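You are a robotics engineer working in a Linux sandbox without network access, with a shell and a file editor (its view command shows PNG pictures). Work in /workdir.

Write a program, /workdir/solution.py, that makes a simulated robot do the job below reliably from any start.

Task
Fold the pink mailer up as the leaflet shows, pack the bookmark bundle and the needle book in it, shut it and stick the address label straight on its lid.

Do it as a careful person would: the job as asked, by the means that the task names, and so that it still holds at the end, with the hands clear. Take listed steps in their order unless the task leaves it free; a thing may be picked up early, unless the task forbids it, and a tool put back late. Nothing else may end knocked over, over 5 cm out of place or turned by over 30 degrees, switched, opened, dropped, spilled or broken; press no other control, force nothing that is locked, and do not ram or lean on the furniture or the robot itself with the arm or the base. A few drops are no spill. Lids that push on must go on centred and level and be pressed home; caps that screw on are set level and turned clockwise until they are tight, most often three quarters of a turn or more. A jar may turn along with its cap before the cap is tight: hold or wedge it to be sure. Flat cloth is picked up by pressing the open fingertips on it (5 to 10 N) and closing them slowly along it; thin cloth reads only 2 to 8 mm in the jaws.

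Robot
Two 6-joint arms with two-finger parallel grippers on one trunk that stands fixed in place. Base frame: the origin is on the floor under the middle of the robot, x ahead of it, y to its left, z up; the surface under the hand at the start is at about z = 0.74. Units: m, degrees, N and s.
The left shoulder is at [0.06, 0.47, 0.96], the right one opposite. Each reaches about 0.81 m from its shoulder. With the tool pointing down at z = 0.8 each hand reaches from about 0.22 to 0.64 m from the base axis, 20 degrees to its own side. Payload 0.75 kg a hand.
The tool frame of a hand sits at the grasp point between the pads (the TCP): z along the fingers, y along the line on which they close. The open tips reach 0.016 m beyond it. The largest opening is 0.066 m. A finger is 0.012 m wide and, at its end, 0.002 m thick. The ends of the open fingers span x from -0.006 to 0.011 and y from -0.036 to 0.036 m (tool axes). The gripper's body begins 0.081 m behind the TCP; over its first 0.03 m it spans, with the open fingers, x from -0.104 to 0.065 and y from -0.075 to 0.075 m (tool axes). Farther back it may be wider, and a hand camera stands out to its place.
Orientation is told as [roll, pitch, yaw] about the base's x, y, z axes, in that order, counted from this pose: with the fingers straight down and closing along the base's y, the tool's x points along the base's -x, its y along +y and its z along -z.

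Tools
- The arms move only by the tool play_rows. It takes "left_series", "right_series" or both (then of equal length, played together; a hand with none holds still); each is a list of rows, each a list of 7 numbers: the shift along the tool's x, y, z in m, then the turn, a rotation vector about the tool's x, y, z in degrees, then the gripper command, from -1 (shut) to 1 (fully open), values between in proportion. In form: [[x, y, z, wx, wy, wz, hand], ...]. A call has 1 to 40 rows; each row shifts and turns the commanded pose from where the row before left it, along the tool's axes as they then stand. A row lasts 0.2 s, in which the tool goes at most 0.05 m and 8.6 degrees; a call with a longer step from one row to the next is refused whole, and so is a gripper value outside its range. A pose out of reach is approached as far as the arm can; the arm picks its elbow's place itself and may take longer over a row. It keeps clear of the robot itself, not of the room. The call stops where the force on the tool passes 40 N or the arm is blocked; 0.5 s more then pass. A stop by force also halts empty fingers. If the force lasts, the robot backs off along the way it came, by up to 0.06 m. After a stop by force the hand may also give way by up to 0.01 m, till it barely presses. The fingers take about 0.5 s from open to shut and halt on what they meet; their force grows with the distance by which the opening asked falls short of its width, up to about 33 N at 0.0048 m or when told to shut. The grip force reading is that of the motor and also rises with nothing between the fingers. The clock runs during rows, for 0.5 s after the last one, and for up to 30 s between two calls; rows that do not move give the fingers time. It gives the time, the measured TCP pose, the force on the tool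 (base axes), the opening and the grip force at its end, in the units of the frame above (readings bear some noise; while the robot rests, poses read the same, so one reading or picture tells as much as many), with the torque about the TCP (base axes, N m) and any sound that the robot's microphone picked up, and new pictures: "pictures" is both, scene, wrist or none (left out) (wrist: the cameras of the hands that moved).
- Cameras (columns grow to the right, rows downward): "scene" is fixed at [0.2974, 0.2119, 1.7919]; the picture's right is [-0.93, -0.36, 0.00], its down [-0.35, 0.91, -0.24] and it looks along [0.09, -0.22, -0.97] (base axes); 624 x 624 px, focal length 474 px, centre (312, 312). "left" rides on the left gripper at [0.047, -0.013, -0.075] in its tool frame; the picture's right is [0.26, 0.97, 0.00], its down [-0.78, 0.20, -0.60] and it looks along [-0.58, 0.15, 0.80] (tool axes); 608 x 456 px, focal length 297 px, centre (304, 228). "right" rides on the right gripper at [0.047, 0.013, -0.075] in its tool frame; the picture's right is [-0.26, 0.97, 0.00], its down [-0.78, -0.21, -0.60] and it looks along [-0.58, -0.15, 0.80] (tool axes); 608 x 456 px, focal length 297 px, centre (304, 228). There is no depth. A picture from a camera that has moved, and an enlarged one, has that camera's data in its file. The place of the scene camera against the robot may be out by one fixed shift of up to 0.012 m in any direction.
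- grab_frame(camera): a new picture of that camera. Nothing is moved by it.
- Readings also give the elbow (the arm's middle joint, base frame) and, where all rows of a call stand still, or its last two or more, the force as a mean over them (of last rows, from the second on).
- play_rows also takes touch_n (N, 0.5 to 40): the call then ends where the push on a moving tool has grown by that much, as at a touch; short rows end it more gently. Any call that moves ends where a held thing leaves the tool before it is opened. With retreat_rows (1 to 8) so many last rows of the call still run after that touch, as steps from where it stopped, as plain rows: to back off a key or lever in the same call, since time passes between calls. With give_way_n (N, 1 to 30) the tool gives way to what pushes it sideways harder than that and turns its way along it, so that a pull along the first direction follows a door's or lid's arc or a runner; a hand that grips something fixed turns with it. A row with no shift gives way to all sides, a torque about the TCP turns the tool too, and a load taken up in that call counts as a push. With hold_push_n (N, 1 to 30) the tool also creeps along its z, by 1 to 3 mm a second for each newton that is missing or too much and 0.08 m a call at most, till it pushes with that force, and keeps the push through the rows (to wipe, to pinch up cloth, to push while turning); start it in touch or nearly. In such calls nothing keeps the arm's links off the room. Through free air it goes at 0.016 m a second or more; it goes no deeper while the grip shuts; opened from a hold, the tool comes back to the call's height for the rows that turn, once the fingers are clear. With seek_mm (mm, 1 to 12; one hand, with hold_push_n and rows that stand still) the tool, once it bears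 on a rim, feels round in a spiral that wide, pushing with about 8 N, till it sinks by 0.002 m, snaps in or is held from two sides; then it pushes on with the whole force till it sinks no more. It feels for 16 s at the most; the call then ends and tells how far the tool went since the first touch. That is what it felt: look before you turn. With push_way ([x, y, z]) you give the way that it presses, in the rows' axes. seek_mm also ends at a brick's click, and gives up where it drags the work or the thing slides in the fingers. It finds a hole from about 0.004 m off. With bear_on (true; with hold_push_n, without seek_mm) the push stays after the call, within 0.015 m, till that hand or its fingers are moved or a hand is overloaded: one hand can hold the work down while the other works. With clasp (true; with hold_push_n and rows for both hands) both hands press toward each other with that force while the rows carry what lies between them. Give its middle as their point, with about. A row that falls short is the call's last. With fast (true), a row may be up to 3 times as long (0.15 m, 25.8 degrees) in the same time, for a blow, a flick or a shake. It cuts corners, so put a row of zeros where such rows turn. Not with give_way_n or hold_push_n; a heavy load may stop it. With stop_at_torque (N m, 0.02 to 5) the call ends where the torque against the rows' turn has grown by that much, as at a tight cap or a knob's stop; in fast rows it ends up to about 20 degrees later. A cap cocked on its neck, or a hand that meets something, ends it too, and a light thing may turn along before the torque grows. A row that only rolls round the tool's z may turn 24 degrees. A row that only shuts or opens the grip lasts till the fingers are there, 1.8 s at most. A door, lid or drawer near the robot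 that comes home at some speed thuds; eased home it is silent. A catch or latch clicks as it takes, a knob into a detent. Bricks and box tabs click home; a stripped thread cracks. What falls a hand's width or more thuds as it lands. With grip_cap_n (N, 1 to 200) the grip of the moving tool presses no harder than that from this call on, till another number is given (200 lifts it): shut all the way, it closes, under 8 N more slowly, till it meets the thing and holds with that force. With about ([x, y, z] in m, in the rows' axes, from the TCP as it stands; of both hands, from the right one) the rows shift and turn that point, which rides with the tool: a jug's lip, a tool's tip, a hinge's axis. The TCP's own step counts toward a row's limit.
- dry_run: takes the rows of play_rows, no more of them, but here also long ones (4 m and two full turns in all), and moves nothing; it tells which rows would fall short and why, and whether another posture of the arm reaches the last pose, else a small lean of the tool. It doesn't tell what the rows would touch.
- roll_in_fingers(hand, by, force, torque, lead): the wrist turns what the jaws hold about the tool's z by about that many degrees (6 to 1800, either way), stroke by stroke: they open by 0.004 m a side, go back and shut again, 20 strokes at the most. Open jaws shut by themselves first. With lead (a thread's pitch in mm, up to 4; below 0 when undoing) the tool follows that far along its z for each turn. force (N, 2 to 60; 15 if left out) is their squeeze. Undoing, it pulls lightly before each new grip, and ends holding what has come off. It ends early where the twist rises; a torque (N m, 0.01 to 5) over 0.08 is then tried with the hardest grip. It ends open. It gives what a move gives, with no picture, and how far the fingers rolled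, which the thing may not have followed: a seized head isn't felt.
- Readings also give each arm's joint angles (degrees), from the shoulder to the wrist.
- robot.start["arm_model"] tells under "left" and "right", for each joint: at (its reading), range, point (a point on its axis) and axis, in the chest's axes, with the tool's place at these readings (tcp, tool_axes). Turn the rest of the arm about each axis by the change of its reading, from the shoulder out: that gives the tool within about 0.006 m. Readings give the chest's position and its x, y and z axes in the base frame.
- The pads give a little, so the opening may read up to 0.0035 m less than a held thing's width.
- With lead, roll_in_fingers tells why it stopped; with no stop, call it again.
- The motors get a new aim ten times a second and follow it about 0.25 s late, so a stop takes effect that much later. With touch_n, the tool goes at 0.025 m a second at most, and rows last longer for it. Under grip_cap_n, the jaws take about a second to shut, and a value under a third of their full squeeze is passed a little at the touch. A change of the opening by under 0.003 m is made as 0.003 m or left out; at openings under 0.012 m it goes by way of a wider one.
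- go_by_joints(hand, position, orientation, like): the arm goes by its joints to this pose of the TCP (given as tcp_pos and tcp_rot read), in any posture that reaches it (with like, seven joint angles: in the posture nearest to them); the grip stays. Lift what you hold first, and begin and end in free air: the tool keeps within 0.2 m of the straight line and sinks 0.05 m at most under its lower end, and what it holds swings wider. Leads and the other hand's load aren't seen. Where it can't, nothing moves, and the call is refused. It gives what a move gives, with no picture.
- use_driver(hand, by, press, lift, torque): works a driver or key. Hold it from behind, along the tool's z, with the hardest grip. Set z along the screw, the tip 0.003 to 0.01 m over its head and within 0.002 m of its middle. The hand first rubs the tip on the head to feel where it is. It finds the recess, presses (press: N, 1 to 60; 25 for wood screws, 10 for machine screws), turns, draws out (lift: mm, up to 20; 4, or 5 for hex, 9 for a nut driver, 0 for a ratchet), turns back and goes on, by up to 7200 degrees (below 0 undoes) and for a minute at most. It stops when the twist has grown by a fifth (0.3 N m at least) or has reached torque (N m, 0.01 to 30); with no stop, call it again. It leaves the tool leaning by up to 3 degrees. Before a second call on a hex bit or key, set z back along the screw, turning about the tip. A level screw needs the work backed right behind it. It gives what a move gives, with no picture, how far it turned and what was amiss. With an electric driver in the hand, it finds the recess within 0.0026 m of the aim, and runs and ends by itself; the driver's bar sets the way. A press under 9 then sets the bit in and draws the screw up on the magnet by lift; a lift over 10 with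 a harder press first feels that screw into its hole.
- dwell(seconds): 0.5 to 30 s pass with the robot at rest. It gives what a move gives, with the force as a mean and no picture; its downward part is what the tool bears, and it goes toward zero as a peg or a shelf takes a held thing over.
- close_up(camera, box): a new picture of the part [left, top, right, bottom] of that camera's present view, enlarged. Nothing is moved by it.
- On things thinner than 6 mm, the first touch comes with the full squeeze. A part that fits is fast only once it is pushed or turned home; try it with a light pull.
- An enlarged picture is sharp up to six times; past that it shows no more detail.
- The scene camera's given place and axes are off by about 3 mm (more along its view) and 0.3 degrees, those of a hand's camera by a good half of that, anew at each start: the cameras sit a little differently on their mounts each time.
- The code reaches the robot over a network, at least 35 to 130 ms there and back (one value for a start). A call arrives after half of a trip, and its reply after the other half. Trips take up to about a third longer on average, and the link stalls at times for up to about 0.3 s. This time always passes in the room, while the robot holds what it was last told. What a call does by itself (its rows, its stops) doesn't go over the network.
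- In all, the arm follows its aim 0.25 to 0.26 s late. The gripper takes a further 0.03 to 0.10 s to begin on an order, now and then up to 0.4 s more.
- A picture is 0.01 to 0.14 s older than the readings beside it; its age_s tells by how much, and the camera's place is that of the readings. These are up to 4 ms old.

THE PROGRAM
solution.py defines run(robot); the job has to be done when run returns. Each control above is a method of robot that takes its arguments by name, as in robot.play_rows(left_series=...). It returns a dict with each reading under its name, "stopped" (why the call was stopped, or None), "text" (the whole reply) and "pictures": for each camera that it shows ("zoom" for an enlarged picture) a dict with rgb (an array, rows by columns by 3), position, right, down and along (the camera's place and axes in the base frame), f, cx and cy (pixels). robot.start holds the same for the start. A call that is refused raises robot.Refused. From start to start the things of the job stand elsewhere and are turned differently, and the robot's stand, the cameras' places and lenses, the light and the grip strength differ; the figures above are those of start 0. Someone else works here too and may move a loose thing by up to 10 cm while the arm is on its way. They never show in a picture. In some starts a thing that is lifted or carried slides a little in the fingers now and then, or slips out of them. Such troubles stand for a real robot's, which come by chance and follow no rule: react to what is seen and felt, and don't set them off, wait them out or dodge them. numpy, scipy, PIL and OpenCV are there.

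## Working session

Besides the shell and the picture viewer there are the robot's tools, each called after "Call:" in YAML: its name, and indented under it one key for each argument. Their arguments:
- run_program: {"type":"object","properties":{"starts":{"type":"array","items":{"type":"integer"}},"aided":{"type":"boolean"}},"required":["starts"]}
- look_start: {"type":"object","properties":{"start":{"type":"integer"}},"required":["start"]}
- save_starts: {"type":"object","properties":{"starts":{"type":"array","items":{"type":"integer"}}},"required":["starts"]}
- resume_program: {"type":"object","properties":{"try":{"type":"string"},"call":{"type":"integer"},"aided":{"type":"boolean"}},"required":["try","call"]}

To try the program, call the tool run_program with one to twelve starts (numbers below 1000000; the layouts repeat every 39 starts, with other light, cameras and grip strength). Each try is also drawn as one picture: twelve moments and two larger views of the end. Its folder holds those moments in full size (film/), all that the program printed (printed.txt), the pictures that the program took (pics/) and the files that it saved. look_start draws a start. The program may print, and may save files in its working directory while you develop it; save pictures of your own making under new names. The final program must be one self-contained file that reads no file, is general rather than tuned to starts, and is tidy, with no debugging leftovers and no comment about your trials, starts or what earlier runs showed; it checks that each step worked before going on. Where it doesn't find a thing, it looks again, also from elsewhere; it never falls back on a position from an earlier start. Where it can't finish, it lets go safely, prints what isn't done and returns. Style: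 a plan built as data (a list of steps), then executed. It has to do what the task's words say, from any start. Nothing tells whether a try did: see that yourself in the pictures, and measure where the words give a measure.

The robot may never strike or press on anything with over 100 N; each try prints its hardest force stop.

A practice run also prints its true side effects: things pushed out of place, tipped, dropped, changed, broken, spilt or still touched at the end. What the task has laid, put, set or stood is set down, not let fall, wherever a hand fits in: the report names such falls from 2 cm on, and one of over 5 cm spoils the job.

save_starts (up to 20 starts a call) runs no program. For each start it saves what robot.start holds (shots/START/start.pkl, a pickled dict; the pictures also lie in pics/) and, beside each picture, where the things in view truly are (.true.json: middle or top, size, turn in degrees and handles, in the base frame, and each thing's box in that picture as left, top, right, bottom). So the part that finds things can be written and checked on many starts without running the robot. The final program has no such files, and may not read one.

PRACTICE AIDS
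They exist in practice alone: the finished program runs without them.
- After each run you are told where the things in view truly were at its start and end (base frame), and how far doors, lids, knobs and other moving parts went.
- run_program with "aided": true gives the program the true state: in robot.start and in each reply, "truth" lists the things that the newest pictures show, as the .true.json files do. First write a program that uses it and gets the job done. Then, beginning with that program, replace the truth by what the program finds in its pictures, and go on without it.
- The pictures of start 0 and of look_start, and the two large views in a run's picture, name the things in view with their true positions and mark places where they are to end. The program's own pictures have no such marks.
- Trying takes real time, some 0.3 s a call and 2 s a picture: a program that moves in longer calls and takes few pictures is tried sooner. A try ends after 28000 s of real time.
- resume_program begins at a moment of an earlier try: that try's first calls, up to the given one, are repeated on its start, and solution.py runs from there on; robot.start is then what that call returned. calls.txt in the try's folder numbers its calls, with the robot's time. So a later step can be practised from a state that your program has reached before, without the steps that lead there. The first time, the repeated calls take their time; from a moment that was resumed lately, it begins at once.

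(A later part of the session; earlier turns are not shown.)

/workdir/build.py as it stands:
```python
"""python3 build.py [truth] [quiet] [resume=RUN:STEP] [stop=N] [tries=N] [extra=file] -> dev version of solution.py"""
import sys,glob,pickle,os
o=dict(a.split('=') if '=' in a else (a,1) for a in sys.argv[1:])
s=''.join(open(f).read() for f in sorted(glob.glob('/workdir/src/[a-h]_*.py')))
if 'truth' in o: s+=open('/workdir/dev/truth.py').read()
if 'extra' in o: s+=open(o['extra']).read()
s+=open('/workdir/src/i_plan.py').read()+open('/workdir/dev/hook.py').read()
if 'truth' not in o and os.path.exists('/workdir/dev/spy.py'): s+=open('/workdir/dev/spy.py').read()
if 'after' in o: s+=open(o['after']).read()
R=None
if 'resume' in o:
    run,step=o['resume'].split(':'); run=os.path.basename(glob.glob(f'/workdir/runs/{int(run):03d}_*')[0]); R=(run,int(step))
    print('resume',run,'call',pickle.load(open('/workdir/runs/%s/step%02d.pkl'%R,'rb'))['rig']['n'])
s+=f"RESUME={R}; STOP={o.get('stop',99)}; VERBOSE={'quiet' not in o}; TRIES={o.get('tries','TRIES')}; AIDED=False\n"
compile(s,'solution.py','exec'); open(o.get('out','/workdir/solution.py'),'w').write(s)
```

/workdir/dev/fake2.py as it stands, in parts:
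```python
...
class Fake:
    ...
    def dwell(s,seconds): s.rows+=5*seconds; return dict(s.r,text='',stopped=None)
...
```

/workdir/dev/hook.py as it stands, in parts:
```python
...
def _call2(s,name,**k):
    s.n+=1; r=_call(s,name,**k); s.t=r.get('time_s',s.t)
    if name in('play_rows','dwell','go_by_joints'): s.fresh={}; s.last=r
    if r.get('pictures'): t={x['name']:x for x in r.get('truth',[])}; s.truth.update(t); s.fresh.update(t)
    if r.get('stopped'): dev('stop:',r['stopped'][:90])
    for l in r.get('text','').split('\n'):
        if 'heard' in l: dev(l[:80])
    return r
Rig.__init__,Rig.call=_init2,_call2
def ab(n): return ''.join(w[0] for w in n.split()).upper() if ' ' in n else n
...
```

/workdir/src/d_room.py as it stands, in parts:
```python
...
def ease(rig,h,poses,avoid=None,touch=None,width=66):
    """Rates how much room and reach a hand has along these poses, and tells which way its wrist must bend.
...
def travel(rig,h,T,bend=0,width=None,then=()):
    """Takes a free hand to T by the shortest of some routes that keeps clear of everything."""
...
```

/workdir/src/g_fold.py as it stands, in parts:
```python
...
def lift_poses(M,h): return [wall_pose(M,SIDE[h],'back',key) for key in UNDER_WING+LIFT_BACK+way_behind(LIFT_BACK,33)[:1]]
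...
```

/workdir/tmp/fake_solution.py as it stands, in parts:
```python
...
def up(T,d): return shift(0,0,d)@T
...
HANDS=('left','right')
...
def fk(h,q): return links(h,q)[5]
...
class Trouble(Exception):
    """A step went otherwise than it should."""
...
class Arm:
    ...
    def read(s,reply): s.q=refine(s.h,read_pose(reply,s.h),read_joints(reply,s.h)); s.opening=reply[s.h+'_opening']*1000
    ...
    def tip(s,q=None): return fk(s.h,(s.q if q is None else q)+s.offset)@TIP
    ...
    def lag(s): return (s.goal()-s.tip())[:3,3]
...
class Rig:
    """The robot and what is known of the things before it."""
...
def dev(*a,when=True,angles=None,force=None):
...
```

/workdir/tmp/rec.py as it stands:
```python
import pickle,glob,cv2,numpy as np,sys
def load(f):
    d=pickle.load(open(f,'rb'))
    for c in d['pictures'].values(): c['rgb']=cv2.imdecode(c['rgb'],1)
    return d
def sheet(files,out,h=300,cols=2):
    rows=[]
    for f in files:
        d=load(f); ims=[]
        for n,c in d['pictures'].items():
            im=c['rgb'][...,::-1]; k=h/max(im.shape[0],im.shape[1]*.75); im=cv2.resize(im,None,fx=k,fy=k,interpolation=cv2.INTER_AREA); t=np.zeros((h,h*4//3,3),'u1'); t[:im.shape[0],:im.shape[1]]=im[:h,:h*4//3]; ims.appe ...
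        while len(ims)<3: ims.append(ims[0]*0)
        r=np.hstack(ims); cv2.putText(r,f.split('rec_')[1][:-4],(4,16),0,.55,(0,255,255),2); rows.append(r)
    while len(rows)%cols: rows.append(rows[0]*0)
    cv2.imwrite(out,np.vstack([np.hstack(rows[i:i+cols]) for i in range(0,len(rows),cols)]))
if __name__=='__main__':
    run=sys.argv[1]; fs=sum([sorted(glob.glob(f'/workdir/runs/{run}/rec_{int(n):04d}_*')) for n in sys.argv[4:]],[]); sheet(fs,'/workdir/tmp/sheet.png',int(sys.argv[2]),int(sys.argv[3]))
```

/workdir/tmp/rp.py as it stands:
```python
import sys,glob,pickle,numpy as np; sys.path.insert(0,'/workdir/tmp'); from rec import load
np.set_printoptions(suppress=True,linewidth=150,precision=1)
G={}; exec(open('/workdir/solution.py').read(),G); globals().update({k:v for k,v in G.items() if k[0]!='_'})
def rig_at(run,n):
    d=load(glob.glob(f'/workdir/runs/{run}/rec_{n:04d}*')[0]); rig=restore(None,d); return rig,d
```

```bash
cd /workdir; for s in 24 3 2 17; do echo "#### $s"; awk '/== 4 /,/== 5 /' runs/075_start$s/log.txt | grep -v "by joints\|spot\|look (.\?0.0,.\?0.0,.\?0.0)" | cut -c1-110; done; grep -h "overfolded\|NOT DONE\|TROUBLE" runs/075_start*/log.txt | cut -d' ' -f3- | tr '\n' ';'
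```

```text
#### 24
202 288 == 4 stand the front wall up
209 302 hold right lag[-2  0  2] F[ 2  0 18]
216 308 push 45 -2.8 lag[ 0 -5 -2] F[  0  -4 -11]
217 310 push 63 -3.0 lag[ 1 -2  1] F[  0   1 -12]
218 312 push 77 -3.0 lag[ 0 -1  1] F[-3 -6 -9]
219 314 push 91 -3.0 lag[-2 -1  1] F[-4 -9  6]
220 315 push 105 -1.7 lag[-3  2  1] F[ -3 -11   6]
221 316 push 118 0.1 lag[-4  3  0] F[ -4 -12  10]
222 318 push 131 3.4 lag[-7  1 -5] F[ -4 -10  19]
223 320 push 141 -1.5 lag[-2 -4  3] F[ 1 -4 10]
224 322 push 150 -3.0 lag[-1 -2  2] F[-5 -9 14]
225 323 push 154 -3.0 lag[ 0 -2  3] F[-5 -9 15]
226 324 push 154.1 -3.0 lag[ 0 -2  3] F[-3 -8 15]
227 324 overfolded front=151
229 357 push 125 -3.0 lag[ 7 -3  8] F[ 1 -1  2]
230 360 push 91 -0.4 lag[-1  4  3] F[ 3  6 -9]
234 363 look (-1.4,12.0,-6.0) front=999/85 lid=999/-29
234 363 == 5 fold the left front ear in
#### 3
254 344 == 4 stand the front wall up
260 355 look (-1.2,0.8,-0.0)
261 357 hold right lag[-1  0  2] F[-1 -1 18]
268 364 push 63 -0.8 lag[ 5 -4  5] F[ -2  -4 -11]
269 366 push 77 -1.9 lag[ 3 -3  2] F[ -7 -11   5]
270 367 push 91 -2.7 lag[ 1 -1  3] F[ -6 -12   6]
271 369 push 105 -1.5 lag[-2  3  3] F[ -7 -14   8]
272 370 push 118 0.6 lag[-5  6  4] F[ -6 -14   9]
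273 372 push 131 -2.3 lag[-1  0  7] F[ -4 -12   8]
274 373 push 141 -3.0 lag[-1  1  6] F[ -6 -13   8]
275 375 push 150 -3.0 lag[-2  2  5] F[-5 -9 12]
276 376 push 154 -3.0 lag[-2  3  3] F[ -6 -14  14]
277 377 push 154.1 -3.0 lag[-2  2  4] F[ -4 -11  12]
278 377 overfolded front=151
280 410 push 125 -3.0 lag[ 8 -7 11] F[ 8 11 -9]
281 412 push 91 -0.9 lag[-1  4  5] F[ 7 10 -8]
285 415 look (0.1,9.2,-5.0) front=999/85 lid=999/-30
285 415 == 5 fold the left front ear in
#### 2
319 435 == 4 stand the front wall up
326 449 hold right lag[0 0 2] F[-1  1 19]
333 456 push 63 -1.4 lag[ 2 -6  4] F[ -3  -1 -11]
334 457 push 77 -2.9 lag[ 1 -4  2] F[-9 -8  3]
335 459 push 91 -3.0 lag[ 0 -1  2] F[-7 -9  5]
336 460 push 105 -2.3 lag[-2  2  3] F[ -8 -10   8]
337 462 push 118 -0.4 lag[-6  6  3] F[ -6 -11   8]
338 464 push 131 -2.5 lag[-1  1  7] F[-4 -9  6]
339 465 push 141 -3.0 lag[-1  2  5] F[-3 -7  9]
340 466 push 150 -3.0 lag[-2  2  4] F[-12 -13  17]
341 467 push 154 -3.0 lag[-2  2  4] F[ -8 -11  15]
342 468 push 154.1 -3.0 lag[-2  2  4] F[ -8 -11  15]
343 468 overfolded front=152
345 501 push 125 -3.0 lag[ 6 -7 11] F[ 8  6 -9]
346 504 push 91 -1.6 lag[-3  3  5] F[ 7  7 -9]
350 507 look (-0.4,7.0,-4.0) front=999/85 lid=999/-31 RBE=-31/-22
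350 507 == 5 fold the left front ear in
#### 17
206 298 == 4 stand the front wall up
212 310 look (-0.1,1.0,0.0) RBE=-33/-22
213 312 hold right lag[-2  0  4] F[ 0  1 18]
220 319 push 63 -2.1 lag[ 3 -5  1] F[ -5  -4 -11]
221 321 push 77 -2.9 lag[ 1 -2  2] F[-5 -8  0]
222 322 push 91 -3.0 lag[0 0 1] F[ -7 -10   5]
223 324 push 105 -1.9 lag[-2  2  2] F[ -6 -11   8]
224 326 push 118 0.5 lag[-5  5  2] F[ -5 -11   8]
225 328 push 131 -3.0 lag[ 0 -1  6] F[-4 -9  6]
226 329 push 141 -3.0 lag[0 0 5] F[-4 -9  8]
227 331 push 150 -3.0 lag[0 0 4] F[-4 -9 11]
228 332 push 154 -3.0 lag[0 0 3] F[ -6 -11  15]
229 333 push 154.1 -3.0 lag[-1  0  3] F[ -4 -10  13]
230 333 overfolded front=150
232 366 push 125 -3.0 lag[ 8 -5 10] F[ 4  5 -1]
233 369 push 91 -0.9 lag[-1  4  3] F[  5   9 -10]
237 372 look (-0.7,8.0,-5.0) front=999/85 lid=999/-33 RBE=-33/-22
237 372 == 5 fold the left front ear in
overfolded back=148;TROUBLE the mailer has moved;NOT DONE raise the front wall;overfolded front=145;NOT DONE stand the front wall up;overfolded front=159;TROUBLE the mailer has moved;NOT DONE fold the left front ear in;TROUBLE the left hand is not where it was sent;TROUBLE the mailer has moved;NOT DONE fold the left front ear in;overfolded back=149;overfolded front=150;TROUBLE the tab did not click into its slot;NOT DONE roll the left side in and lock it;TROUBLE the tab did not click into its slot;NOT DONE roll the left side in and lock it;TROUBLE a hand was stopped;NOT DONE raise the back wall;overfolded back=150;TROUBLE a hand was stopped;NOT DONE raise the front wall;overfolded front=152;overfolded back=148;overfolded front=151;TROUBLE the right hand is not where it was sent;NOT DONE raise the back wall;overfolded back=147;overfolded front=151;TROUBLE the mailer has moved;NOT DONE fold the left back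 ear in;overfolded back=149;overfolded front=149;NOT DONE stand the front wall up;overfolded front=158;TROUBLE the mailer has moved;NOT DONE fold the left front ear in;NOT DONE fold the left front ear in;
```

```bash
cd /workdir; cat > tmp/tr.py <<'EOF'
import sys,glob,pickle
run=sys.argv[1]; lo,hi=int(sys.argv[2]),int(sys.argv[3]); names=sys.argv[4:]
last=None
for f in sorted(glob.glob(f'/workdir/runs/{run}/rec_*')):
    n=int(f.split('rec_')[1][:4])
    if lo<=n<=hi:
        t=pickle.load(open(f,'rb'))['rig']['fresh']; v=[round(t['pink mailer '+k]['now']) if 'pink mailer '+k in t else None for k in names]
        if v!=last and any(x is not None for x in v): print(n,v,end='; ')
        last=v
print()
EOF
for s in 10 33 24 3 2 17; do python3 tmp/tr.py 075_start$s 150 420 "back wall" "front wall" lid; done
```

```text
156 [89, 0, -34]; 186 [86, 0, -34]; 199 [83, 0, -34]; 221 [82, 0, -33]; 252 [82, 44, -33]; 258 [82, None, None]; 285 [81, 77, None]; 290 [81, None, None]; 320 [81, 95, -33]; 326 [None, 95, None]; 340 [80, 95, -33]; 351 [80, 95, None]; 360 [80, 95, -33]; 380 [80, 95, None]; 393 [80, 95, -33]; 410 [88, 80, -32]; 
151 [27, 0, None]; 174 [89, 0, -33]; 187 [88, 0, -33]; 193 [88, None, None]; 204 [87, 0, -33]; 217 [86, 0, -33]; 229 [85, 0, -33]; 248 [85, 44, -33]; 254 [85, None, -33]; 260 [85, 44, None]; 279 [84, 77, None]; 301 [84, 95, None]; 314 [84, 95, -33]; 320 [None, 95, None]; 333 [82, 94, -32]; 342 [82, 94, None]; 351 [78, 95, -32]; 368 [None, 95, None]; 375 [None, 94, None]; 382 [78, 94, -32]; 388 [None, 94, None]; 401 [78, 94, -32]; 410 [78, 94, None]; 419 [78, 83, None]; 
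150 [86, 0, -29]; 183 [85, 0, -29]; 202 [85, 43, -29]; 208 [84, None, None]; 247 [83, 79, -29]; 266 [81, 79, -28]; 277 [81, 79, None]; 286 [81, 81, None]; 300 [84, 81, None]; 358 [None, 88, None]; 368 [88, 88, -30]; 383 [88, 89, None]; 392 [88, 90, None]; 409 [None, 90, None]; 419 [89, 90, None]; 
167 [88, 0, -31]; 197 [85, 0, -31]; 210 [82, 0, -30]; 223 [81, 0, -30]; 254 [81, 43, -30]; 260 [81, None, None]; 298 [81, 86, -30]; 318 [80, 86, -30]; 338 [80, 86, -30]; 349 [80, 86, None]; 358 [80, 87, None]; 372 [85, 87, None]; 385 [85, 87, -32]; 404 [84, 87, -32]; 413 [84, 87, None]; 
158 [28, 0, 0]; 169 [28, 0, None]; 190 [88, 0, -31]; 220 [88, 0, -31]; 233 [86, 0, -31]; 254 [85, 0, -31]; 283 [85, 0, -31]; 319 [84, 43, -31]; 325 [84, None, None]; 363 [84, 87, -31]; 388 [83, 87, -31]; 397 [83, 87, None]; 406 [82, 85, None]; 420 [89, 85, None]; 
152 [89, 0, -33]; 175 [87, 0, -33]; 206 [87, 44, -33]; 212 [87, None, None]; 237 [86, None, None]; 250 [86, 84, -32]; 270 [85, 84, -32]; 281 [85, 84, None]; 290 [85, 85, None]; 304 [89, 85, None]; 335 [89, 85, -34]; 366 [89, 88, None]; 375 [89, 88, -34]; 379 [89, 88, -33]; 413 [89, 89, None]; 
```

```bash
cd /workdir; awk '/== 7 /,0' runs/075_start17/log.txt | grep -v "by joints\|spot\|look (.\?0.0,.\?0.0,.\?0.0)$" | cut -c1-110; for s in 24 3 2; do echo "#### $s"; grep -h " roll \| shut [0-9]\| down \|click\|== 8\|== 12" runs/075_start$s/log.txt | cut -c1-110 | awk '/ roll /{n++; if(n%6==1||n%6==2||n%6==4) next} {print}'; done
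```

```text
304 470 == 7 raise the left side
311 479 look (0.0,0.0,0.0) RBE=-33/-22 LI=0/0
312 482 lag [-1.8  0.   0.2]
313 484 pinch L inner 58.1
315 487 pried 56.8 LI=30
319 491 look (0.1,-1.0,0.0) RBE=-33/-22 LI=10/12
324 500 look (0.0,0.0,0.0) RBE=-33/-22
326 505 hooked LO=82 lag[1 0 1] F[-7 -8  3]
330 508 look (-0.1,1.0,0.0) RBE=-33/-22 LO=38/44 LI=12/14
330 508 == 8 roll the left side in and lock it
335 516 look (0.0,0.0,0.0) RBE=-33/-22
338 522 roll LO=90 LT=42 LI=28 lag[ 3 -3 -1] F[-9 -9  5]
340 524 roll LO=90 LT=78 LI=24 lag[ 0 -3 -2] F[-5 -5  4]
342 526 roll LO=90 LT=93 LI=25 lag[ 1 -3 -1] F[-9 -9  3]
344 527 roll LO=88 LT=96 LI=32 lag[-3 -3 -3] F[-7 -8  4]
346 528 roll LO=88 LT=96 LI=44 lag[-5 -1 -3] F[-7 -7  3]
348 529 roll LO=89 LT=97 LI=49 lag[-4  0 -3] F[-10 -10   5]
350 531 shut 18.1 LO=90 LT=90 LI=71 lag[-3  0 -1] F[16 13  0]
352 533 shut 11.6 LO=90 LT=70 LI=103 lag[-2 -1 -4] F[6 5 2]
354 535 shut 8.3 LO=90 LT=65 LI=115 lag[-1 -1 -4] F[5 5 2]
356 536 down 8.3 False LO=90 LT=67 LI=113 lag[ -1  -1 -12] F[-15 -15  18]
358 538 down 8.7 False LO=90 LT=80 LI=101 lag[ -1  -2 -18] F[-21 -19  28]
360 539 down 8.9 False LO=90 LT=80 LI=100 lag[ -2  -4 -23] F[-13 -14  34]
361 542 TROUBLE the tab did not click into its slot
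366 547 look (1.0,0.1,-1.0) RBE=-33/-22 LO=999/52 LT=80/55 LI=99/55
366 547 NOT DONE roll the left side in and lock it
369 547 look (0.0,0.0,0.0) RBE=-33/-22 LT=80/55 LI=99/55
369 547 tight place 3
375 558 look (0.0,0.0,0.0) RBE=-33/-22 LI=99/55
376 560 hold right lag[-2  1  3] F[-4  4 10]
379 560 look (0.0,0.0,0.0) RBE=-33/-22 LI=99/55
384 567 look (0.0,0.0,0.0) RBE=-33/-22 LT=80/55 LI=99/55
387 573 roll LO=90 LT=80 LI=99 lag[2 0 2] F[-7 -9  3]
389 575 roll LO=90 LT=80 LI=99 lag[1 0 1] F[-4 -4  3]
391 576 roll LO=90 LT=80 LI=99 lag[ 2 -2  1] F[ -9 -10   2]
393 578 roll LO=90 LT=80 LI=99 lag[ 3 -2  2] F[-2 -2  2]
395 579 roll LO=90 LT=80 LI=99 lag[ 2 -1  2] F[-11 -11   2]
397 580 roll LO=90 LT=80 LI=99 lag[2 0 1] F[-12 -12   2]
399 582 shut 10.7 LO=90 LT=80 LI=100 lag[1 0 4] F[15 14  0]
401 584 shut 8.7 LO=90 LT=73 LI=107 lag[-1  1  3] F[13 11  0]
403 585 down 8.3 False LO=90 LT=69 LI=111 lag[-1  0 -5] F[8 7 6]
405 586 down 8.3 False LO=90 LT=70 LI=110 lag[ -1  -1 -13] F[-17 -17  21]
407 588 down 8.3 False LO=90 LT=70 LI=110 lag[ -1  -1 -20] F[-11 -12  30]
408 591 TROUBLE the tab did not click into its slot
413 596 look (2.0,0.2,0.0) RBE=-33/-22 LO=999/52 LI=64/55
413 596 NOT DONE roll the left side in and lock it
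413 596 == end
#### 24
336 506 roll LO=91 LT=75 LI=26 lag[ 2 -3 -3] F[-6 -7  6]
340 508 roll LO=88 LT=86 LI=41 lag[-2 -3 -4] F[-5 -5  4]
342 509 roll LO=88 LT=86 LI=55 lag[-4 -1 -2] F[-5 -7  2]
346 512 shut 14.3 LO=91 LT=73 LI=96 lag[-1 -1 -3] F[9 7 2]
348 513 shut 8.4 LO=90 LT=62 LI=117 lag[ 1 -1 -4] F[8 7 3]
350 515 down 8.0 False LO=90 LT=62 LI=117 lag[  1  -2 -12] F[-1 -2 16]
351 516 heard: click
352 516 down 9.1 True LO=90 LT=80 LI=101 lag[  0  -4 -14] F[-16 -16  24]
458 657 roll RO=90 RT=43 RI=28 lag[-4 -3  1] F[11 -8  5]
462 660 roll RO=90 RT=95 RI=23 lag[-1 -3 -1] F[11 -8  4]
464 660 roll RO=88 RT=98 RI=30 lag[ 3 -3 -2] F[ 9 -7  2]
470 664 shut 16.4 RO=90 RT=82 RI=83 lag[ 4  0 -1] F[-20  12   0]
472 666 shut 8.8 RO=90 RT=67 RI=113 lag[ 1  0 -2] F[-15   8   2]
474 667 down 8.4 False RO=90 RT=67 RI=113 lag[  1   0 -11] F[-6  3 12]
475 668 heard: click
476 668 down 8.8 True RO=90 RT=80 RI=100 lag[  2  -1 -17] F[ 20 -15  24]
#### 3
456 662 roll LO=90 LT=77 LI=26 lag[ 3 -3 -2] F[-11  -9   5]
460 665 roll LO=88 LT=98 LI=31 lag[-2  0 -2] F[-11 -10   3]
462 666 roll LO=88 LT=98 LI=42 lag[-5  1 -2] F[-13 -12   3]
466 669 shut 16.2 LO=90 LT=79 LI=88 lag[-4  2 -1] F[ 0 -1  0]
468 671 shut 8.6 LO=90 LT=69 LI=111 lag[-1  1 -1] F[18 13  1]
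470 672 down 8.4 False LO=90 LT=67 LI=113 lag[-2  1 -9] F[8 6 8]
472 674 down 8.6 False LO=90 LT=74 LI=106 lag[ -2   0 -16] F[-21 -17  22]
473 675 heard: click
474 675 down 8.9 True LO=90 LT=80 LI=100 lag[ -3  -2 -21] F[-4 -4 27]
580 809 roll RO=90 RT=46 RI=26 lag[-6 -4  1] F[10 -8  5]
584 812 roll RO=90 RT=95 RI=22 lag[-1 -3 -2] F[ 7 -7  5]
586 813 roll RO=88 RT=98 RI=30 lag[ 2 -2 -2] F[ 7 -6  4]
592 817 shut 18.1 RO=90 RT=94 RI=67 lag[ 4  0 -2] F[-9  5  0]
594 819 shut 8.6 RO=90 RT=70 RI=111 lag[ 1  0 -3] F[-8  5  1]
596 820 down 8.4 False RO=90 RT=69 RI=111 lag[  2  -1 -12] F[-1 -1 15]
597 822 heard: click
598 822 down 8.9 True RO=90 RT=80 RI=100 lag[  2  -2 -16] F[ 20 -16  27]
#### 2
454 649 roll LO=90 LT=69 LI=34 lag[-1 -4 -3] F[ -9 -11   4]
458 651 roll LO=88 LT=93 LI=35 lag[-4 -2 -4] F[-9 -9  4]
460 652 roll LO=88 LT=94 LI=45 lag[-6 -1 -4] F[-11 -11   3]
464 655 shut 17.3 LO=90 LT=87 LI=76 lag[-5  0 -3] F[18 14  2]
466 657 shut 11.2 LO=90 LT=70 LI=104 lag[-4  0 -5] F[14 12  4]
468 659 shut 8.3 LO=90 LT=67 LI=113 lag[-3 -1 -5] F[11  9  5]
470 660 down 8.6 False LO=90 LT=69 LI=111 lag[ -3  -1 -13] F[-15 -14  17]
471 661 heard: click
472 661 down 8.6 True LO=90 LT=80 LI=101 lag[ -4  -2 -20] F[-19 -20  23]
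574 792 roll RO=90 RT=42 RI=30 lag[-3  0  1] F[ 9 -6  6]
578 795 roll RO=90 RT=98 RI=24 lag[-2 -1  0] F[ 9 -6  3]
580 796 roll RO=88 RT=98 RI=34 lag[ 2 -1 -1] F[ 6 -6  5]
586 800 shut 12.2 RO=90 RT=69 RI=110 lag[1 3 1] F[-11   6   1]
588 802 shut 8.6 RO=90 RT=67 RI=113 lag[1 2 1] F[-13   8   0]
590 803 down 8.3 False RO=90 RT=66 RI=114 lag[ 2  2 -8] F[-8  3  7]
591 804 heard: click
592 804 down 8.6 True RO=90 RT=80 RI=100 lag[  2   1 -14] F[ 19 -13  23]
```

```bash
cd /workdir; for s in 2 3; do echo "### $s"; grep -B7 -A3 "TROUBLE" runs/075_start$s/log.txt | cut -c1-150; done
```

```text
### 2
47 50 spot left 16 ((10, 12, 3), 35, -55, 0)
52 57 look (0.0,0.0,0.0) RW=0/0
53 59 lag [-2.3 -2.  -0.3]
54 62 pinch R wing 56.2
56 64 pried 52.6 RW=29
60 66 look (-2.0,2.0,2.0) RW=9/9
61 70 stop: stopped in row 18 (right hand): the force on the tool passed its limit at 40 N (the readin
61 70 TROUBLE a hand was stopped
65 73 look (-7.9,-24.7,0.0) back=-0/0 lid=-0/0
65 73 NOT DONE raise the back wall
68 73 look (0.0,0.0,0.0) back=-0/-0 lid=-0/-0
--
229 314 pried 48.2 LFE=32
233 318 look (8.0,2.0,0.0) LFE=10/11
235 325 by joints [-0.2  1.7 -0.1  1.9  0.3 -1.9]
241 335 look (0.0,0.0,0.0) RBE=-31/-22
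242 337 hold right lag[-2  2  1] F[-2  4 12]
245 337 look (0.0,0.0,0.0) RBE=-31/-22
249 344 stop: stopped in row 2 (right hand): the force on the tool passed its limit at 40 N (the reading
249 344 TROUBLE a hand was stopped
254 349 look (2.0,-1.0,1.0) front=0/0 lid=-31/-31 RBE=-31/-22 LFE=36/47
254 349 NOT DONE raise the front wall
257 349 look (0.0,0.0,-0.0) RBE=-31/-22 LFE=36/47
### 3
47 51 spot left 16 ((10, -5, 3), 35, -55, 0)
52 58 look (0.0,0.0,0.0) RW=0/0
53 60 lag [-1.2 -0.7 -0. ]
54 63 pinch R wing 55.9
56 65 pried 53.2 RW=29
60 67 look (-0.1,2.0,1.0) RW=9/9
61 71 astray [ 20.  42.  99.  84.  38. -30.] [ 20.  36.  96.  71.  41. -16.]
61 71 TROUBLE the right hand is not where it was sent
65 74 look (-3.2,-22.1,1.0) back=-0/0 lid=0/0
65 74 NOT DONE raise the back wall
68 74 look (0.0,0.0,0.0) back=-0/-0 lid=0/0
--
349 496 look (1.0,0.2,-0.0) front=86/85
354 510 squeezed 13.0 LFE=161 lag[ 1 -1  0] F[ 3  4 -5]
358 513 look (1.3,4.3,-3.0) LFE=92/94
358 513 == 6 fold the left back ear in
363 516 look (0.0,0.0,-0.0) back=80/88
368 530 squeezed 12.4 LBE=28 lag[ 18 -15   1] F[-8 -6  3]
372 533 look (-2.8,-23.2,14.0) LBE=28/94
372 533 TROUBLE the mailer has moved
373 535 NOT DONE fold the left back ear in
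376 535 look (1.0,-0.0,-0.0)
376 535 place 7 [ 340. -100.] -100
```

```bash
cd /workdir; ls runs/075_start3 | grep -v "^rec\|^step"; sed -n '58,64p' runs/075_start3/calls.txt | cut -c1-400; python3 - <<'EOF'
import sys; sys.path.insert(0,'/workdir/tmp')
exec(open('/workdir/tmp/rp.py').read())
for run in('075_start3','075_start2'):
    rig,d=rig_at(run,60); h='right'; arm=rig.arm[h]; print(arm.q,arm.q_wanted,arm.q_told)
    poses=lift_poses(rig.mailer,h); 
    def play(states,**k):
        for q,w,f in states[h]: print(q.round(),arm.tip(q)[:3,3].round())
        arm.q_wanted=q
    rig.play=play; rig.go_by_joints=lambda h,q:(print('joints',q.round()),setattr(arm,'q_wanted',q))
    if run=='075_start3': travel(rig,h,up(poses[0],60),ease(rig,h,poses)[1])
EOF
```

```text
calls.txt
film
film.png
log.txt
pics
printed.txt
solution.py
58 66.9 s close_up
59 66.9 s grab_frame
60 67.0 s grab_frame
61 71.2 s play_rows
62 74.2 s play_rows
63 74.3 s close_up
64 74.3 s grab_frame
[ 46.9  57.5  58.5 -35.5  70.   63.8] [ 47.4  54.3  59.4 -34.9  71.7  61.2] [ 47.5  53.7  59.8 -34.8  71.9  61.1]
[ 47.  54.  59. -35.  72.  61.] [ 515. -143.  786.]
[ 49.  52.  58. -34.  75.  61.] [ 504. -130.  811.]
[ 51.  50.  57. -33.  79.  60.] [ 491. -119.  836.]
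[ 49.  49.  59. -28.  77.  56.] [ 483. -123.  822.]
[ 47.  49.  62. -22.  74.  52.] [ 476. -126.  810.]
[ 46.  48.  64. -16.  72.  47.] [ 467. -127.  800.]
[44. 47. 66. -9. 70. 42.] [ 459. -127.  792.]
[42. 46. 69. -3. 67. 38.] [ 452. -127.  786.]
[40. 45. 72.  4. 65. 33.] [ 446. -125.  783.]
[38. 44. 74. 11. 62. 28.] [ 442. -122.  782.]
[36. 43. 77. 19. 59. 22.] [ 440. -119.  784.]
[34. 41. 80. 26. 57. 17.] [ 442. -117.  787.]
[31. 40. 83. 34. 54. 11.] [ 447. -117.  793.]
[29. 39. 86. 41. 51.  6.] [ 456. -118.  800.]
[27. 38. 89. 49. 48.  0.] [ 467. -122.  807.]
[25. 37. 92. 57. 45. -6.] [ 481. -130.  814.]
[ 22.  36.  95.  65.  42. -11.] [ 497. -142.  821.]
[ 20.  35.  98.  73.  39. -17.] [ 513. -158.  827.]
[ 55.3  57.1  59.7 -38.9  70.7  66.9] [ 55.7  53.9  60.3 -37.9  73.2  64.4] [ 55.8  53.3  60.6 -37.8  73.3  64.3]
```

```bash
cd /workdir; python3 tmp/rec.py 075_start3 330 1 52 60 65; python3 - <<'EOF'
import sys; sys.path.insert(0,'/workdir/tmp')
exec(open('/workdir/tmp/rp.py').read())
for run,n in(('075_start3',52),('075_start3',60),('075_start2',52),('075_start2',60),('075_start10',41),('075_start10',199)):
    rig,d=rig_at(run,n)
    for h in HANDS:
        arm=rig.arm[h]; print(run,n,h,arm.q,arm.lag(),arm.tip()[:3,3])
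EOF
```

```text
075_start3 52 left [-12.1 -13.6 131.3  -5.9  62.   22.1] [ 0.9  0.3 -1.5] [299.1 399.7 911.7]
075_start3 52 right [ 40.3  42.9  85.4 -26.5  35.4  67.1] [0.2 0.3 1.9] [ 514.3 -150.9  756. ]
075_start3 60 left [-12.1 -13.6 131.4  -5.9  62.   22.1] [ 1.4 -0.1 -1.3] [298.6 400.1 911.5]
075_start3 60 right [ 46.9  57.5  58.5 -35.5  70.   63.8] [-3.8  3.9 27.3] [ 518.7 -146.5  758.9]
075_start2 52 left [-12.1 -12.7 130.7  -4.5  64.3  20. ] [0.3 0.4 1. ] [299.7 399.6 909.2]
075_start2 52 right [ 49.   42.   87.3 -32.5  36.   73.2] [-0.9  1.6  0.7] [ 467.2 -109.2  757.2]
075_start2 60 left [-12.1 -12.8 130.8  -4.5  64.4  20. ] [ 1.  -0.   0.9] [299.  400.  909.3]
075_start2 60 right [ 55.3  57.1  59.7 -38.9  70.7  66.9] [-5.7  1.2 26.7] [ 472.  -101.   759.6]
075_start10 41 left [-39.7  47.6  70.9  11.7  81.9 -65. ] [ 1.1 -1.1  6.4] [430.7 217.5 777.6]
075_start10 41 right [ 12.  -13.6 131.5   5.9  62.6 -18.7] [ 1.  -1.  -0.7] [ 299.  -399.   910.9]
075_start10 199 left [-59.9  40.9  85.   13.3  78.  -66.8] [ 0.7 -0.7  3.8] [299.8 152.1 780.2]
075_start10 199 right [ 12.8 -13.5 131.4   5.7  62.3 -18.4] [ 0.2 -4.  -0.5] [ 299.8 -396.   910.7]
```

View /workdir/tmp/sheet.png

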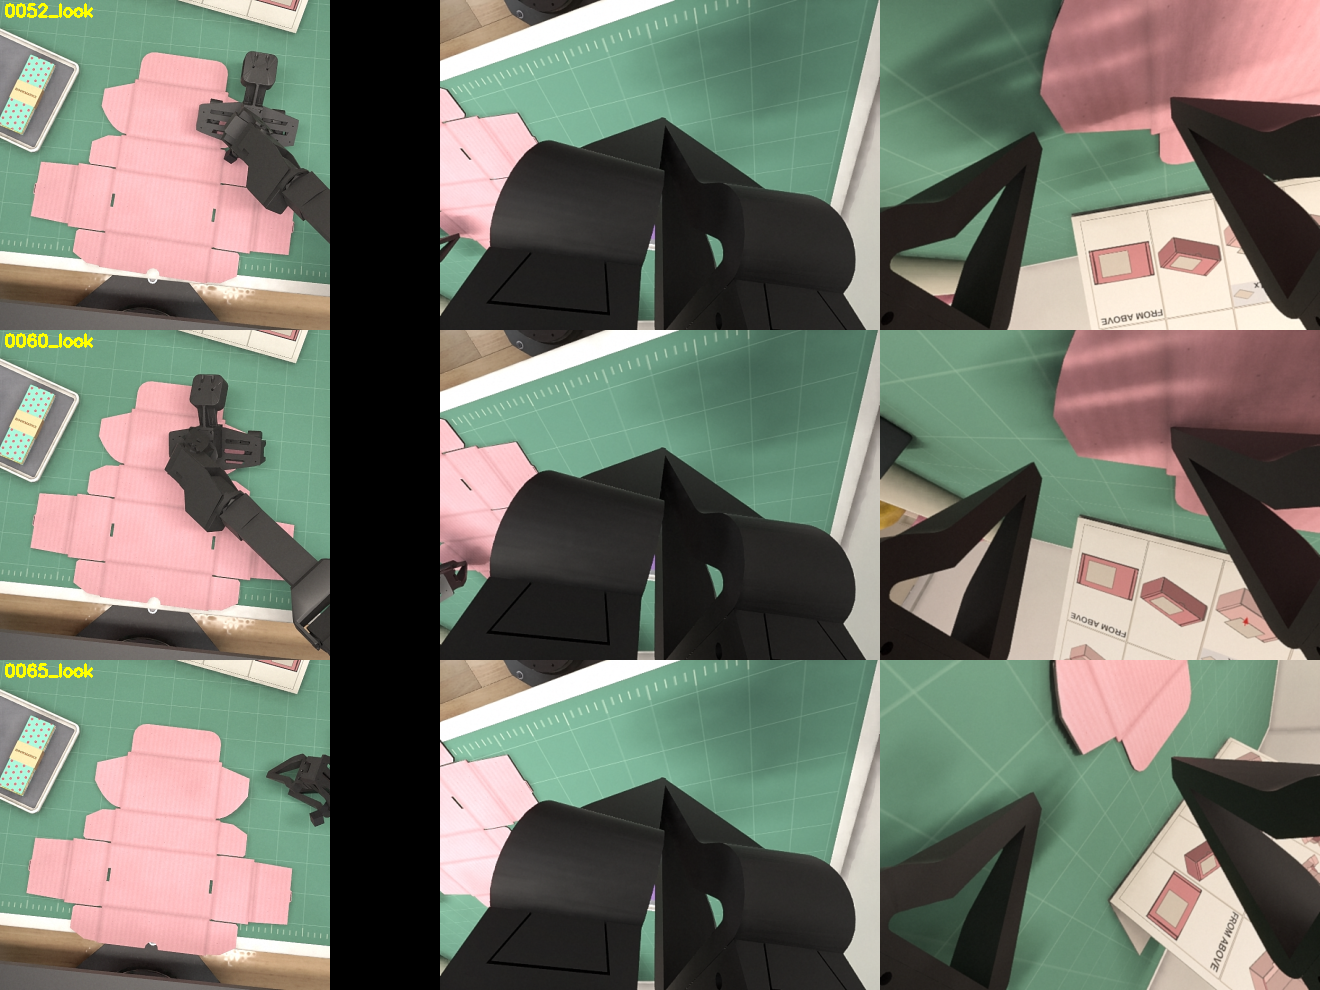

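```bash
cd /workdir; cat > tmp/x2.py <<'EOF'
_c3=Rig.call
def _call3(s,name,**k):
    r=_c3(s,name,**k)
    if name=='play_rows' and 52<s.n<63:
        a=s.arm['right']; dev('q',a.q.round(1),'want',a.q_wanted.round(1),'lag',a.lag().round(1),r['text'][:330].replace('\n',' | ') if s.n in(55,57,61) else '')
        if s.n==57:
            for i in range(2): r2=s.robot.dwell(seconds=1); a.read(r2); dev('later',a.q.round(1),r2['right_contact_force'])
    return r
Rig.call=_call3
EOF
python3 build.py truth tries=1 resume=75:1 stop=2 after=tmp/x2.py; ls -d runs/075*; sed -i 's|glob.glob(f./workdir/runs/{int(run):03d}_\*.)\[0\]|glob.glob(f"/workdir/runs/{int(run.split(chr(46))[0]):03d}_start"+(run.split(chr(46))[1] if chr(46) in run else "*"))[0]|' build.py; python3 build.py truth tries=1 resume=75.3:1 stop=2 after=tmp/x2.py
```

```text
resume 075_start2 call 22
runs/075_start10
runs/075_start17
runs/075_start2
runs/075_start24
runs/075_start3
runs/075_start33
resume 075_start3 call 22
```

Call:
resume_program:
  try: "075_start3"
  call: 22
  aided: true

```text
start 3: the program ran to its end; ended at 77 s after 45 calls; force stops 1, the hardest at 40 N; side effects: none; picture: runs/076_start3/film.png
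truly, at the start (base frame, m): pink mailer middle [0.345, -0.04, 0.741], turned -106.0 degrees; bookmark bundle middle [0.514, 0.212, 0.753], turned 163.0 degrees; pink mailer inside top [0.349, -0.041, 0.743], turned -106.0 degrees; needle book middle [0.548, 0.311, 0.753], turned 157.0 degrees; address label middle [0.432, -0.42, 0.815], turned -82.0 degrees; pink mailer left front ear middle [0.299, 0.087, 0.741], turned to -0.0 degrees (shut 90.0, open 0.0); pink mailer right front ear middle [0.239, -0.124, 0.741], turned to -0.0 degrees (shut 90.0, open 0.0); pink mailer left outer wall middle [0.379, 0.076, 0.741], turned to -0.0 degrees (shut 90.0, open 0.0); pink mailer front wall middle [0.268, -0.018, 0.741], turned to 0.0 degrees (shut 90.0, open 0.0); pink mailer right outer wall middle [0.312, -0.156, 0.741], turned to -0.0 degrees (shut 90.0, open 0.0); pink mailer left wall top middle [0.388, 0.107, 0.741], turned to -0.0 degrees (shut 90.0, open 0.0); pink mailer left inner wall middle [0.397, 0.138, 0.741], turned to -0.0 degrees (shut 90.0, open 0.0); pink mailer right wall top middle [0.303, -0.188, 0.741], turned to -0.0 degrees (shut 90.0, open 0.0); pink mailer right inner wall middle [0.294, -0.218, 0.741], turned to -0.0 degrees (shut 90.0, open 0.0); pink mailer right back ear middle [0.391, -0.168, 0.741], turned to 0.0 degrees (shut 90.0, open 0.0); pink mailer back wall middle [0.423, -0.063, 0.741], turned to -0.0 degrees (shut 90.0, open 0.0)
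truly, at the end (base frame, m): pink mailer middle [0.328, -0.033, 0.742], turned -92.0 degrees; bookmark bundle middle [0.514, 0.212, 0.753], turned 163.0 degrees; pink mailer inside top [0.332, -0.033, 0.743], turned -92.0 degrees; needle book middle [0.548, 0.311, 0.753], turned 157.0 degrees; address label middle [0.432, -0.42, 0.815], turned -82.0 degrees; pink mailer right lid wing middle [0.485, -0.14, 0.745], turned to 9.0 degrees (shut 90.0, open 0.0); pink mailer right back ear middle [0.403, -0.146, 0.742], turned to 0.2 degrees (shut 90.0, open 0.0); pink mailer lid middle [0.488, -0.039, 0.742], turned to 0.0 degrees (shut 90.0, open 0.0); pink mailer right wall top middle [0.322, -0.186, 0.742], turned to -0.1 degrees (shut 90.0, open 0.0); pink mailer right outer wall middle [0.323, -0.153, 0.742], turned to 0.0 degrees (shut 90.0, open 0.0); pink mailer back wall middle [0.409, -0.036, 0.742], turned to -0.0 degrees (shut 90.0, open 0.0); pink mailer right inner wall middle [0.32, -0.218, 0.742], turned to 0.2 degrees (shut 90.0, open 0.0); pink mailer tuck flap middle [0.564, -0.043, 0.742], turned to 0.3 degrees (shut 90.0, open 0.0); label feeder middle [0.48, -0.413, 0.777], turned -82.0 degrees; pink mailer right front ear middle [0.244, -0.139, 0.742], turned to 0.1 degrees (shut 90.0, open 0.0); pink mailer left lid wing middle [0.493, 0.061, 0.742], turned to 0.2 degrees (shut 90.0, open 0.0)
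truly, parts that move: pink mailer left front ear turns from 90 (shut) to 0 (open) degrees: -0 at the start, -0 to -0 on the way, 0 at the end; pink mailer right front ear turns from 90 (shut) to 0 (open) degrees: -0 at the start, -0 to 0.1 on the way, 0.1 at the end; pink mailer left outer wall turns from 90 (shut) to 0 (open) degrees: -0 at the start, -0 to -0 on the way, 0 at the end; pink mailer front wall turns from 90 (shut) to 0 (open) degrees: 0 at the start, 0 to 0 on the way, 0 at the end; pink mailer right outer wall turns from 90 (shut) to 0 (open) degrees: -0 at the start, -0 to 0.1 on the way, 0 at the end; pink mailer left wall top turns from 90 (shut) to 0 (open) degrees: -0 at the start, -0.2 to -0 on the way, -0.2 at the end; pink mailer left inner wall turns from 90 (shut) to 0 (open) degrees: -0 at the start, -0 to 0.2 on the way, 0.2 at the end; pink mailer right wall top turns from 90 (shut) to 0 (open) degrees: -0 at the start, -0.3 to -0 on the way, -0.1 at the end
Trouble: a hand was stopped.
FAILED 1 raise the back wall
calls 65 sim 77 real 39
```

```bash
cd /workdir; grep -A14 " lag \[" runs/076*/log.txt | cut -c1-520 | head -30
```

```text
53 60 q [ 40.2  44.1  86.  -27.8  33.8  69.1] want [ 40.2  44.   86.2 -27.9  33.5  68.8] lag [-0.1  0.2  0.2] 
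53 60 lag [-0.1  0.2  0.2]
54 63 q [ 40.5  44.3  85.5 -27.6  34.4  69.8] want [ 40.6  44.4  85.3 -27.7  34.1  68.8] lag [1.1 2.3 0.4] 
54 63 pinch R wing 55.9
55 65 q [ 47.1  57.   60.2 -35.5  68.8  64.3] want [ 47.3  57.   60.2 -35.6  68.9  63.3] lag [-0.9  1.3  0.4] time_s: 65.4 | left_tcp_pos: [0.3029, 0.3992, 0.9261] | left_tcp_rot: [-4.8, -2.2, -31.0] | left_contact_force: [4.3, -1.4, -1.6] | left_ft_torque: [-0.08, -0.1, 0.06] | left_opening: 0.0 | left_gripper_force: 22.5 | left_joint angles: [12.1, -13.9, 0.0, 131.9, 6.0, 61.7, -22.0] | left_elbow: [0.046, 0.4732, 1.2659] | right_tcp_pos: [0.5107, -0.1
56 65 pried 53.2 RW=29
57 67 q [ 46.8  56.8  60.  -35.5  69.3  64.1] want [ 47.3  53.8  60.4 -35.   71.3  61.4] lag [-2.9  4.  27.5] time_s: 66.8 | left_tcp_pos: [0.3028, 0.3993, 0.9261] | left_tcp_rot: [-4.8, -2.2, -31.1] | left_contact_force: [5.5, -0.3, -1.3] | left_ft_torque: [-0.09, -0.1, 0.0] | left_opening: 0.0 | left_gripper_force: 22.9 | left_joint angles: [12.1, -13.9, 0.0, 131.9, 6.0, 61.7, -22.0] | left_elbow: [0.046, 0.4732, 1.2659] | right_tcp_pos: [0.5127, -0.14
57 67 later [ 46.8  56.8  60.1 -35.6  69.1  64.1] [1.5, 2.1, 2.3]
57 67 later [ 46.8  56.8  60.1 -35.6  69.1  64.1] [1.6, 1.5, 1.8]
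60 67 look (-2.2,2.9,2.0) RW=9/9
61 74 stop: stopped in row 16 (right hand): the force on the tool passed its limit at 40 N (the readin
61 74 q [27.4 43.2 87.2 42.9 46.3  2.9] want [ 20.   36.3  94.3  69.9  41.5 -15.2] lag [ 54.9 -17.   68.8] time_s: 73.8 | left_tcp_pos: [0.3027, 0.3993, 0.9261] | left_tcp_rot: [-4.8, -2.3, -31.0] | left_contact_force: [4.3, -0.4, 2.2] | left_ft_torque: [0.06, 0.34, -0.02] | left_opening: 0.0 | left_gripper_force: 22.7 | left_joint angles: [12.1, -14.0, 0.0, 131.9, 6.0, 61.6, -22.0] | left_elbow: [0.046, 0.4732, 1.2659] | right_tcp_pos: [0.4706, -0.14
61 74 TROUBLE a hand was stopped
62 77 q [24.1 36.1 90.2 39.5 51.3  4.5] want [23.9 35.7 89.9 39.9 51.9  4.2] lag [2.  0.7 5.9] 
65 77 look (-2.6,-21.0,-1.0) back=-0/0 lid=0/0
65 77 NOT DONE raise the back wall
65 77 == end
```

```bash
cd /workdir; cat > tmp/x2.py <<'EOF'
_c3=Rig.call
def _call3(s,name,**k):
    if s.n==56: dev('rows',np.round(k['right_series'],4).tolist()); dev('dry',s.robot.dry_run(right_series=k['right_series'])['text'][:600])
    r=_c3(s,name,**k)
    if s.n==57: dev('text',[l for l in r['text'].split('\n') if not l.startswith(('left_','right_','chest'))],{k:v for k,v in r.items() if k not in('text','truth') and not k.startswith(('left_','right_','chest'))}); raise SystemExit
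    return r
Rig.call=_call3
EOF
python3 build.py truth tries=1 resume=75.3:1 stop=2 after=tmp/x2.py; sed -i 's/raise SystemExit/raise Trouble("enough")/' solution.py
```

```text
resume 075_start3 call 22
```

Call:
resume_program:
  try: "075_start3"
  call: 22
  aided: true

```text
start 3: the program ran to its end; ended at 70 s after 40 calls; force stops 0; side effects: none; picture: runs/077_start3/film.png
truly, at the start (base frame, m): pink mailer middle [0.345, -0.04, 0.741], turned -106.0 degrees; bookmark bundle middle [0.514, 0.212, 0.753], turned 163.0 degrees; pink mailer inside top [0.349, -0.041, 0.743], turned -106.0 degrees; needle book middle [0.548, 0.311, 0.753], turned 157.0 degrees; address label middle [0.432, -0.42, 0.815], turned -82.0 degrees; pink mailer left front ear middle [0.299, 0.087, 0.741], turned to -0.0 degrees (shut 90.0, open 0.0); pink mailer right front ear middle [0.239, -0.124, 0.741], turned to -0.0 degrees (shut 90.0, open 0.0); pink mailer left outer wall middle [0.379, 0.076, 0.741], turned to -0.0 degrees (shut 90.0, open 0.0); pink mailer front wall middle [0.268, -0.018, 0.741], turned to 0.0 degrees (shut 90.0, open 0.0); pink mailer right outer wall middle [0.312, -0.156, 0.741], turned to -0.0 degrees (shut 90.0, open 0.0); pink mailer left wall top middle [0.388, 0.107, 0.741], turned to -0.0 degrees (shut 90.0, open 0.0); pink mailer left inner wall middle [0.397, 0.138, 0.741], turned to -0.0 degrees (shut 90.0, open 0.0); pink mailer right wall top middle [0.303, -0.188, 0.741], turned to -0.0 degrees (shut 90.0, open 0.0); pink mailer right inner wall middle [0.294, -0.218, 0.741], turned to -0.0 degrees (shut 90.0, open 0.0); pink mailer right back ear middle [0.391, -0.168, 0.741], turned to 0.0 degrees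 (shut 90.0, open 0.0); pink mailer back wall middle [0.423, -0.063, 0.741], turned to -0.0 degrees (shut 90.0, open 0.0)
truly, at the end (base frame, m): pink mailer middle [0.337, -0.029, 0.742], turned -92.0 degrees; bookmark bundle middle [0.514, 0.212, 0.753], turned 163.0 degrees; pink mailer inside top [0.341, -0.029, 0.743], turned -92.0 degrees; needle book middle [0.548, 0.311, 0.753], turned 157.0 degrees; address label middle [0.432, -0.42, 0.815], turned -82.0 degrees; pink mailer right lid wing middle [0.493, -0.135, 0.745], turned to 9.2 degrees (shut 90.0, open 0.0); pink mailer right back ear middle [0.412, -0.141, 0.742], turned to 0.2 degrees (shut 90.0, open 0.0); pink mailer lid middle [0.497, -0.035, 0.742], turned to -0.0 degrees (shut 90.0, open 0.0); pink mailer back wall middle [0.418, -0.032, 0.742], turned to -0.0 degrees (shut 90.0, open 0.0); pink mailer tuck flap middle [0.573, -0.037, 0.742], turned to 0.3 degrees (shut 90.0, open 0.0); pink mailer right outer wall middle [0.332, -0.149, 0.742], turned to 0.0 degrees (shut 90.0, open 0.0); pink mailer right wall top middle [0.331, -0.182, 0.742], turned to -0.2 degrees (shut 90.0, open 0.0); pink mailer right inner wall middle [0.33, -0.214, 0.742], turned to 0.2 degrees (shut 90.0, open 0.0); pink mailer left lid wing middle [0.501, 0.066, 0.742], turned to 0.1 degrees (shut 90.0, open 0.0); pink mailer left back ear middle [0.42, 0.078, 0.742], turned to 0.0 degrees (shut 90.0, open 0.0); pink mailer right front ear middle [0.253, -0.136, 0.742], turned to 0.1 degrees (shut 90.0, open 0.0)
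truly, parts that move: pink mailer left front ear turns from 90 (shut) to 0 (open) degrees: -0 at the start, -0 to -0 on the way, 0 at the end; pink mailer right front ear turns from 90 (shut) to 0 (open) degrees: -0 at the start, -0 to 0.1 on the way, 0.1 at the end; pink mailer left outer wall turns from 90 (shut) to 0 (open) degrees: -0 at the start, -0 to -0 on the way, 0 at the end; pink mailer front wall turns from 90 (shut) to 0 (open) degrees: 0 at the start, 0 to 0 on the way, 0 at the end; pink mailer right outer wall turns from 90 (shut) to 0 (open) degrees: -0 at the start, -0 to 0.1 on the way, 0 at the end; pink mailer left wall top turns from 90 (shut) to 0 (open) degrees: -0 at the start, -0.2 to -0 on the way, -0.2 at the end; pink mailer left inner wall turns from 90 (shut) to 0 (open) degrees: -0 at the start, -0 to 0.2 on the way, 0.2 at the end; pink mailer right wall top turns from 90 (shut) to 0 (open) degrees: -0 at the start, -0.4 to -0 on the way, -0.2 at the end
Trouble: enough.
FAILED 1 raise the back wall
calls 61 sim 70 real 33
```

```bash
cd /workdir; grep -A12 " pried" runs/077*/log.txt | cut -c1-1200 | head -30
```

```text
56 65 pried 53.2 RW=29
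56 65 rows [[0.0, 0.0, 0.0, 0.0, 0.0, 0.0, 1.0], [0.0, 0.0, 0.0, 0.0, 0.0, 0.0, 1.0], [0.0, 0.0, 0.0, 0.0, 0.0, 0.0, 1.0], [-0.0037, -0.0008, -0.0039, -0.1082, -0.45, 0.2032, 1.0], [-0.0037, -0.0009, -0.0039, -0.1068, -0.4494, 0.2063, 1.0], [-0.0038, -0.0009, -0.0039, -0.1053, -0.4488, 0.2094, 1.0], [-0.0104, -0.0061, -0.0181, -0.5608, -0.5548, 0.433, 1.0], [-0.0038, -0.0038, -0.0084, -0.0153, -0.0008, -0.0182, 1.0], [-0.0038, -0.0038, -0.0084, -0.0158, -0.0012, -0.0191, 1.0]]
56 65 dry every row is in reach
57 67 text ['time_s: 66.9', "right hand out of reach, approached as far as the arm can: row 1 (row 1: the arm can't take that pose from this posture; short by 0.0 m and 3.0 degrees)", "right joints allow a turn about the tool's z of: [110.0, -240.0]"] {'stopped': None, 'time_s': 66.9, 'right hand out of reach, approached as far as the arm can': "row 1 (row 1: the arm can't take that pose from this posture; short by 0.0 m and 3.0 degrees)", "right joints allow a turn about the tool's z of": [110.0, -240.0], 'pictures': {}}
57 67 TROUBLE enough
61 70 look (-7.5,-10.4,1.0) back=-0/0 lid=-0/0
61 70 NOT DONE raise the back wall
61 70 == end
```

```bash
cd /workdir; python3 - <<'EOF'
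import sys; sys.path.insert(0,'/workdir/tmp'); from sub import *
sub('dev/hook.py',"        if 'heard' in l: dev(l[:80])\n","        if 'heard' in l: dev(l[:80])\n        elif l and name in('play_rows','go_by_joints','dwell') and not l.startswith(('left_','right_','chest','time_s','stopped')) and 'joints allow' not in l: dev('NOTE',len(k.get('left_series',k.get('right_series',[]))),l[:200])\n")
EOF
cat > tmp/x2.py <<'EOF'
_c3=Rig.call
def _call3(s,name,**k):
    r=_c3(s,name,**k); a=s.arm['right']
    if s.n in(53,54,55): dev('F',r['right_contact_force'],a.q_told.round(1),a.q.round(1))
    if s.n==57:
        for i in range(7):
            R=fk('right',a.q)[:3,:3]; d=R.T@[0,0,.006*(i>0)]; t=s.t
            r=_c3(s,'play_rows',right_series=[[*d,0,0,0,1.],[0,0,0,0,0,0,1.]]); dev('up',round(s.t-t,1),a.tip()[:3,3].round(1),r['right_contact_force'],a.q.round(1))
        raise Trouble('enough')
    return r
Rig.call=_call3
EOF
python3 build.py truth tries=1 resume=75.3:1 stop=2 after=tmp/x2.py
```

```text
resume 075_start3 call 22
```

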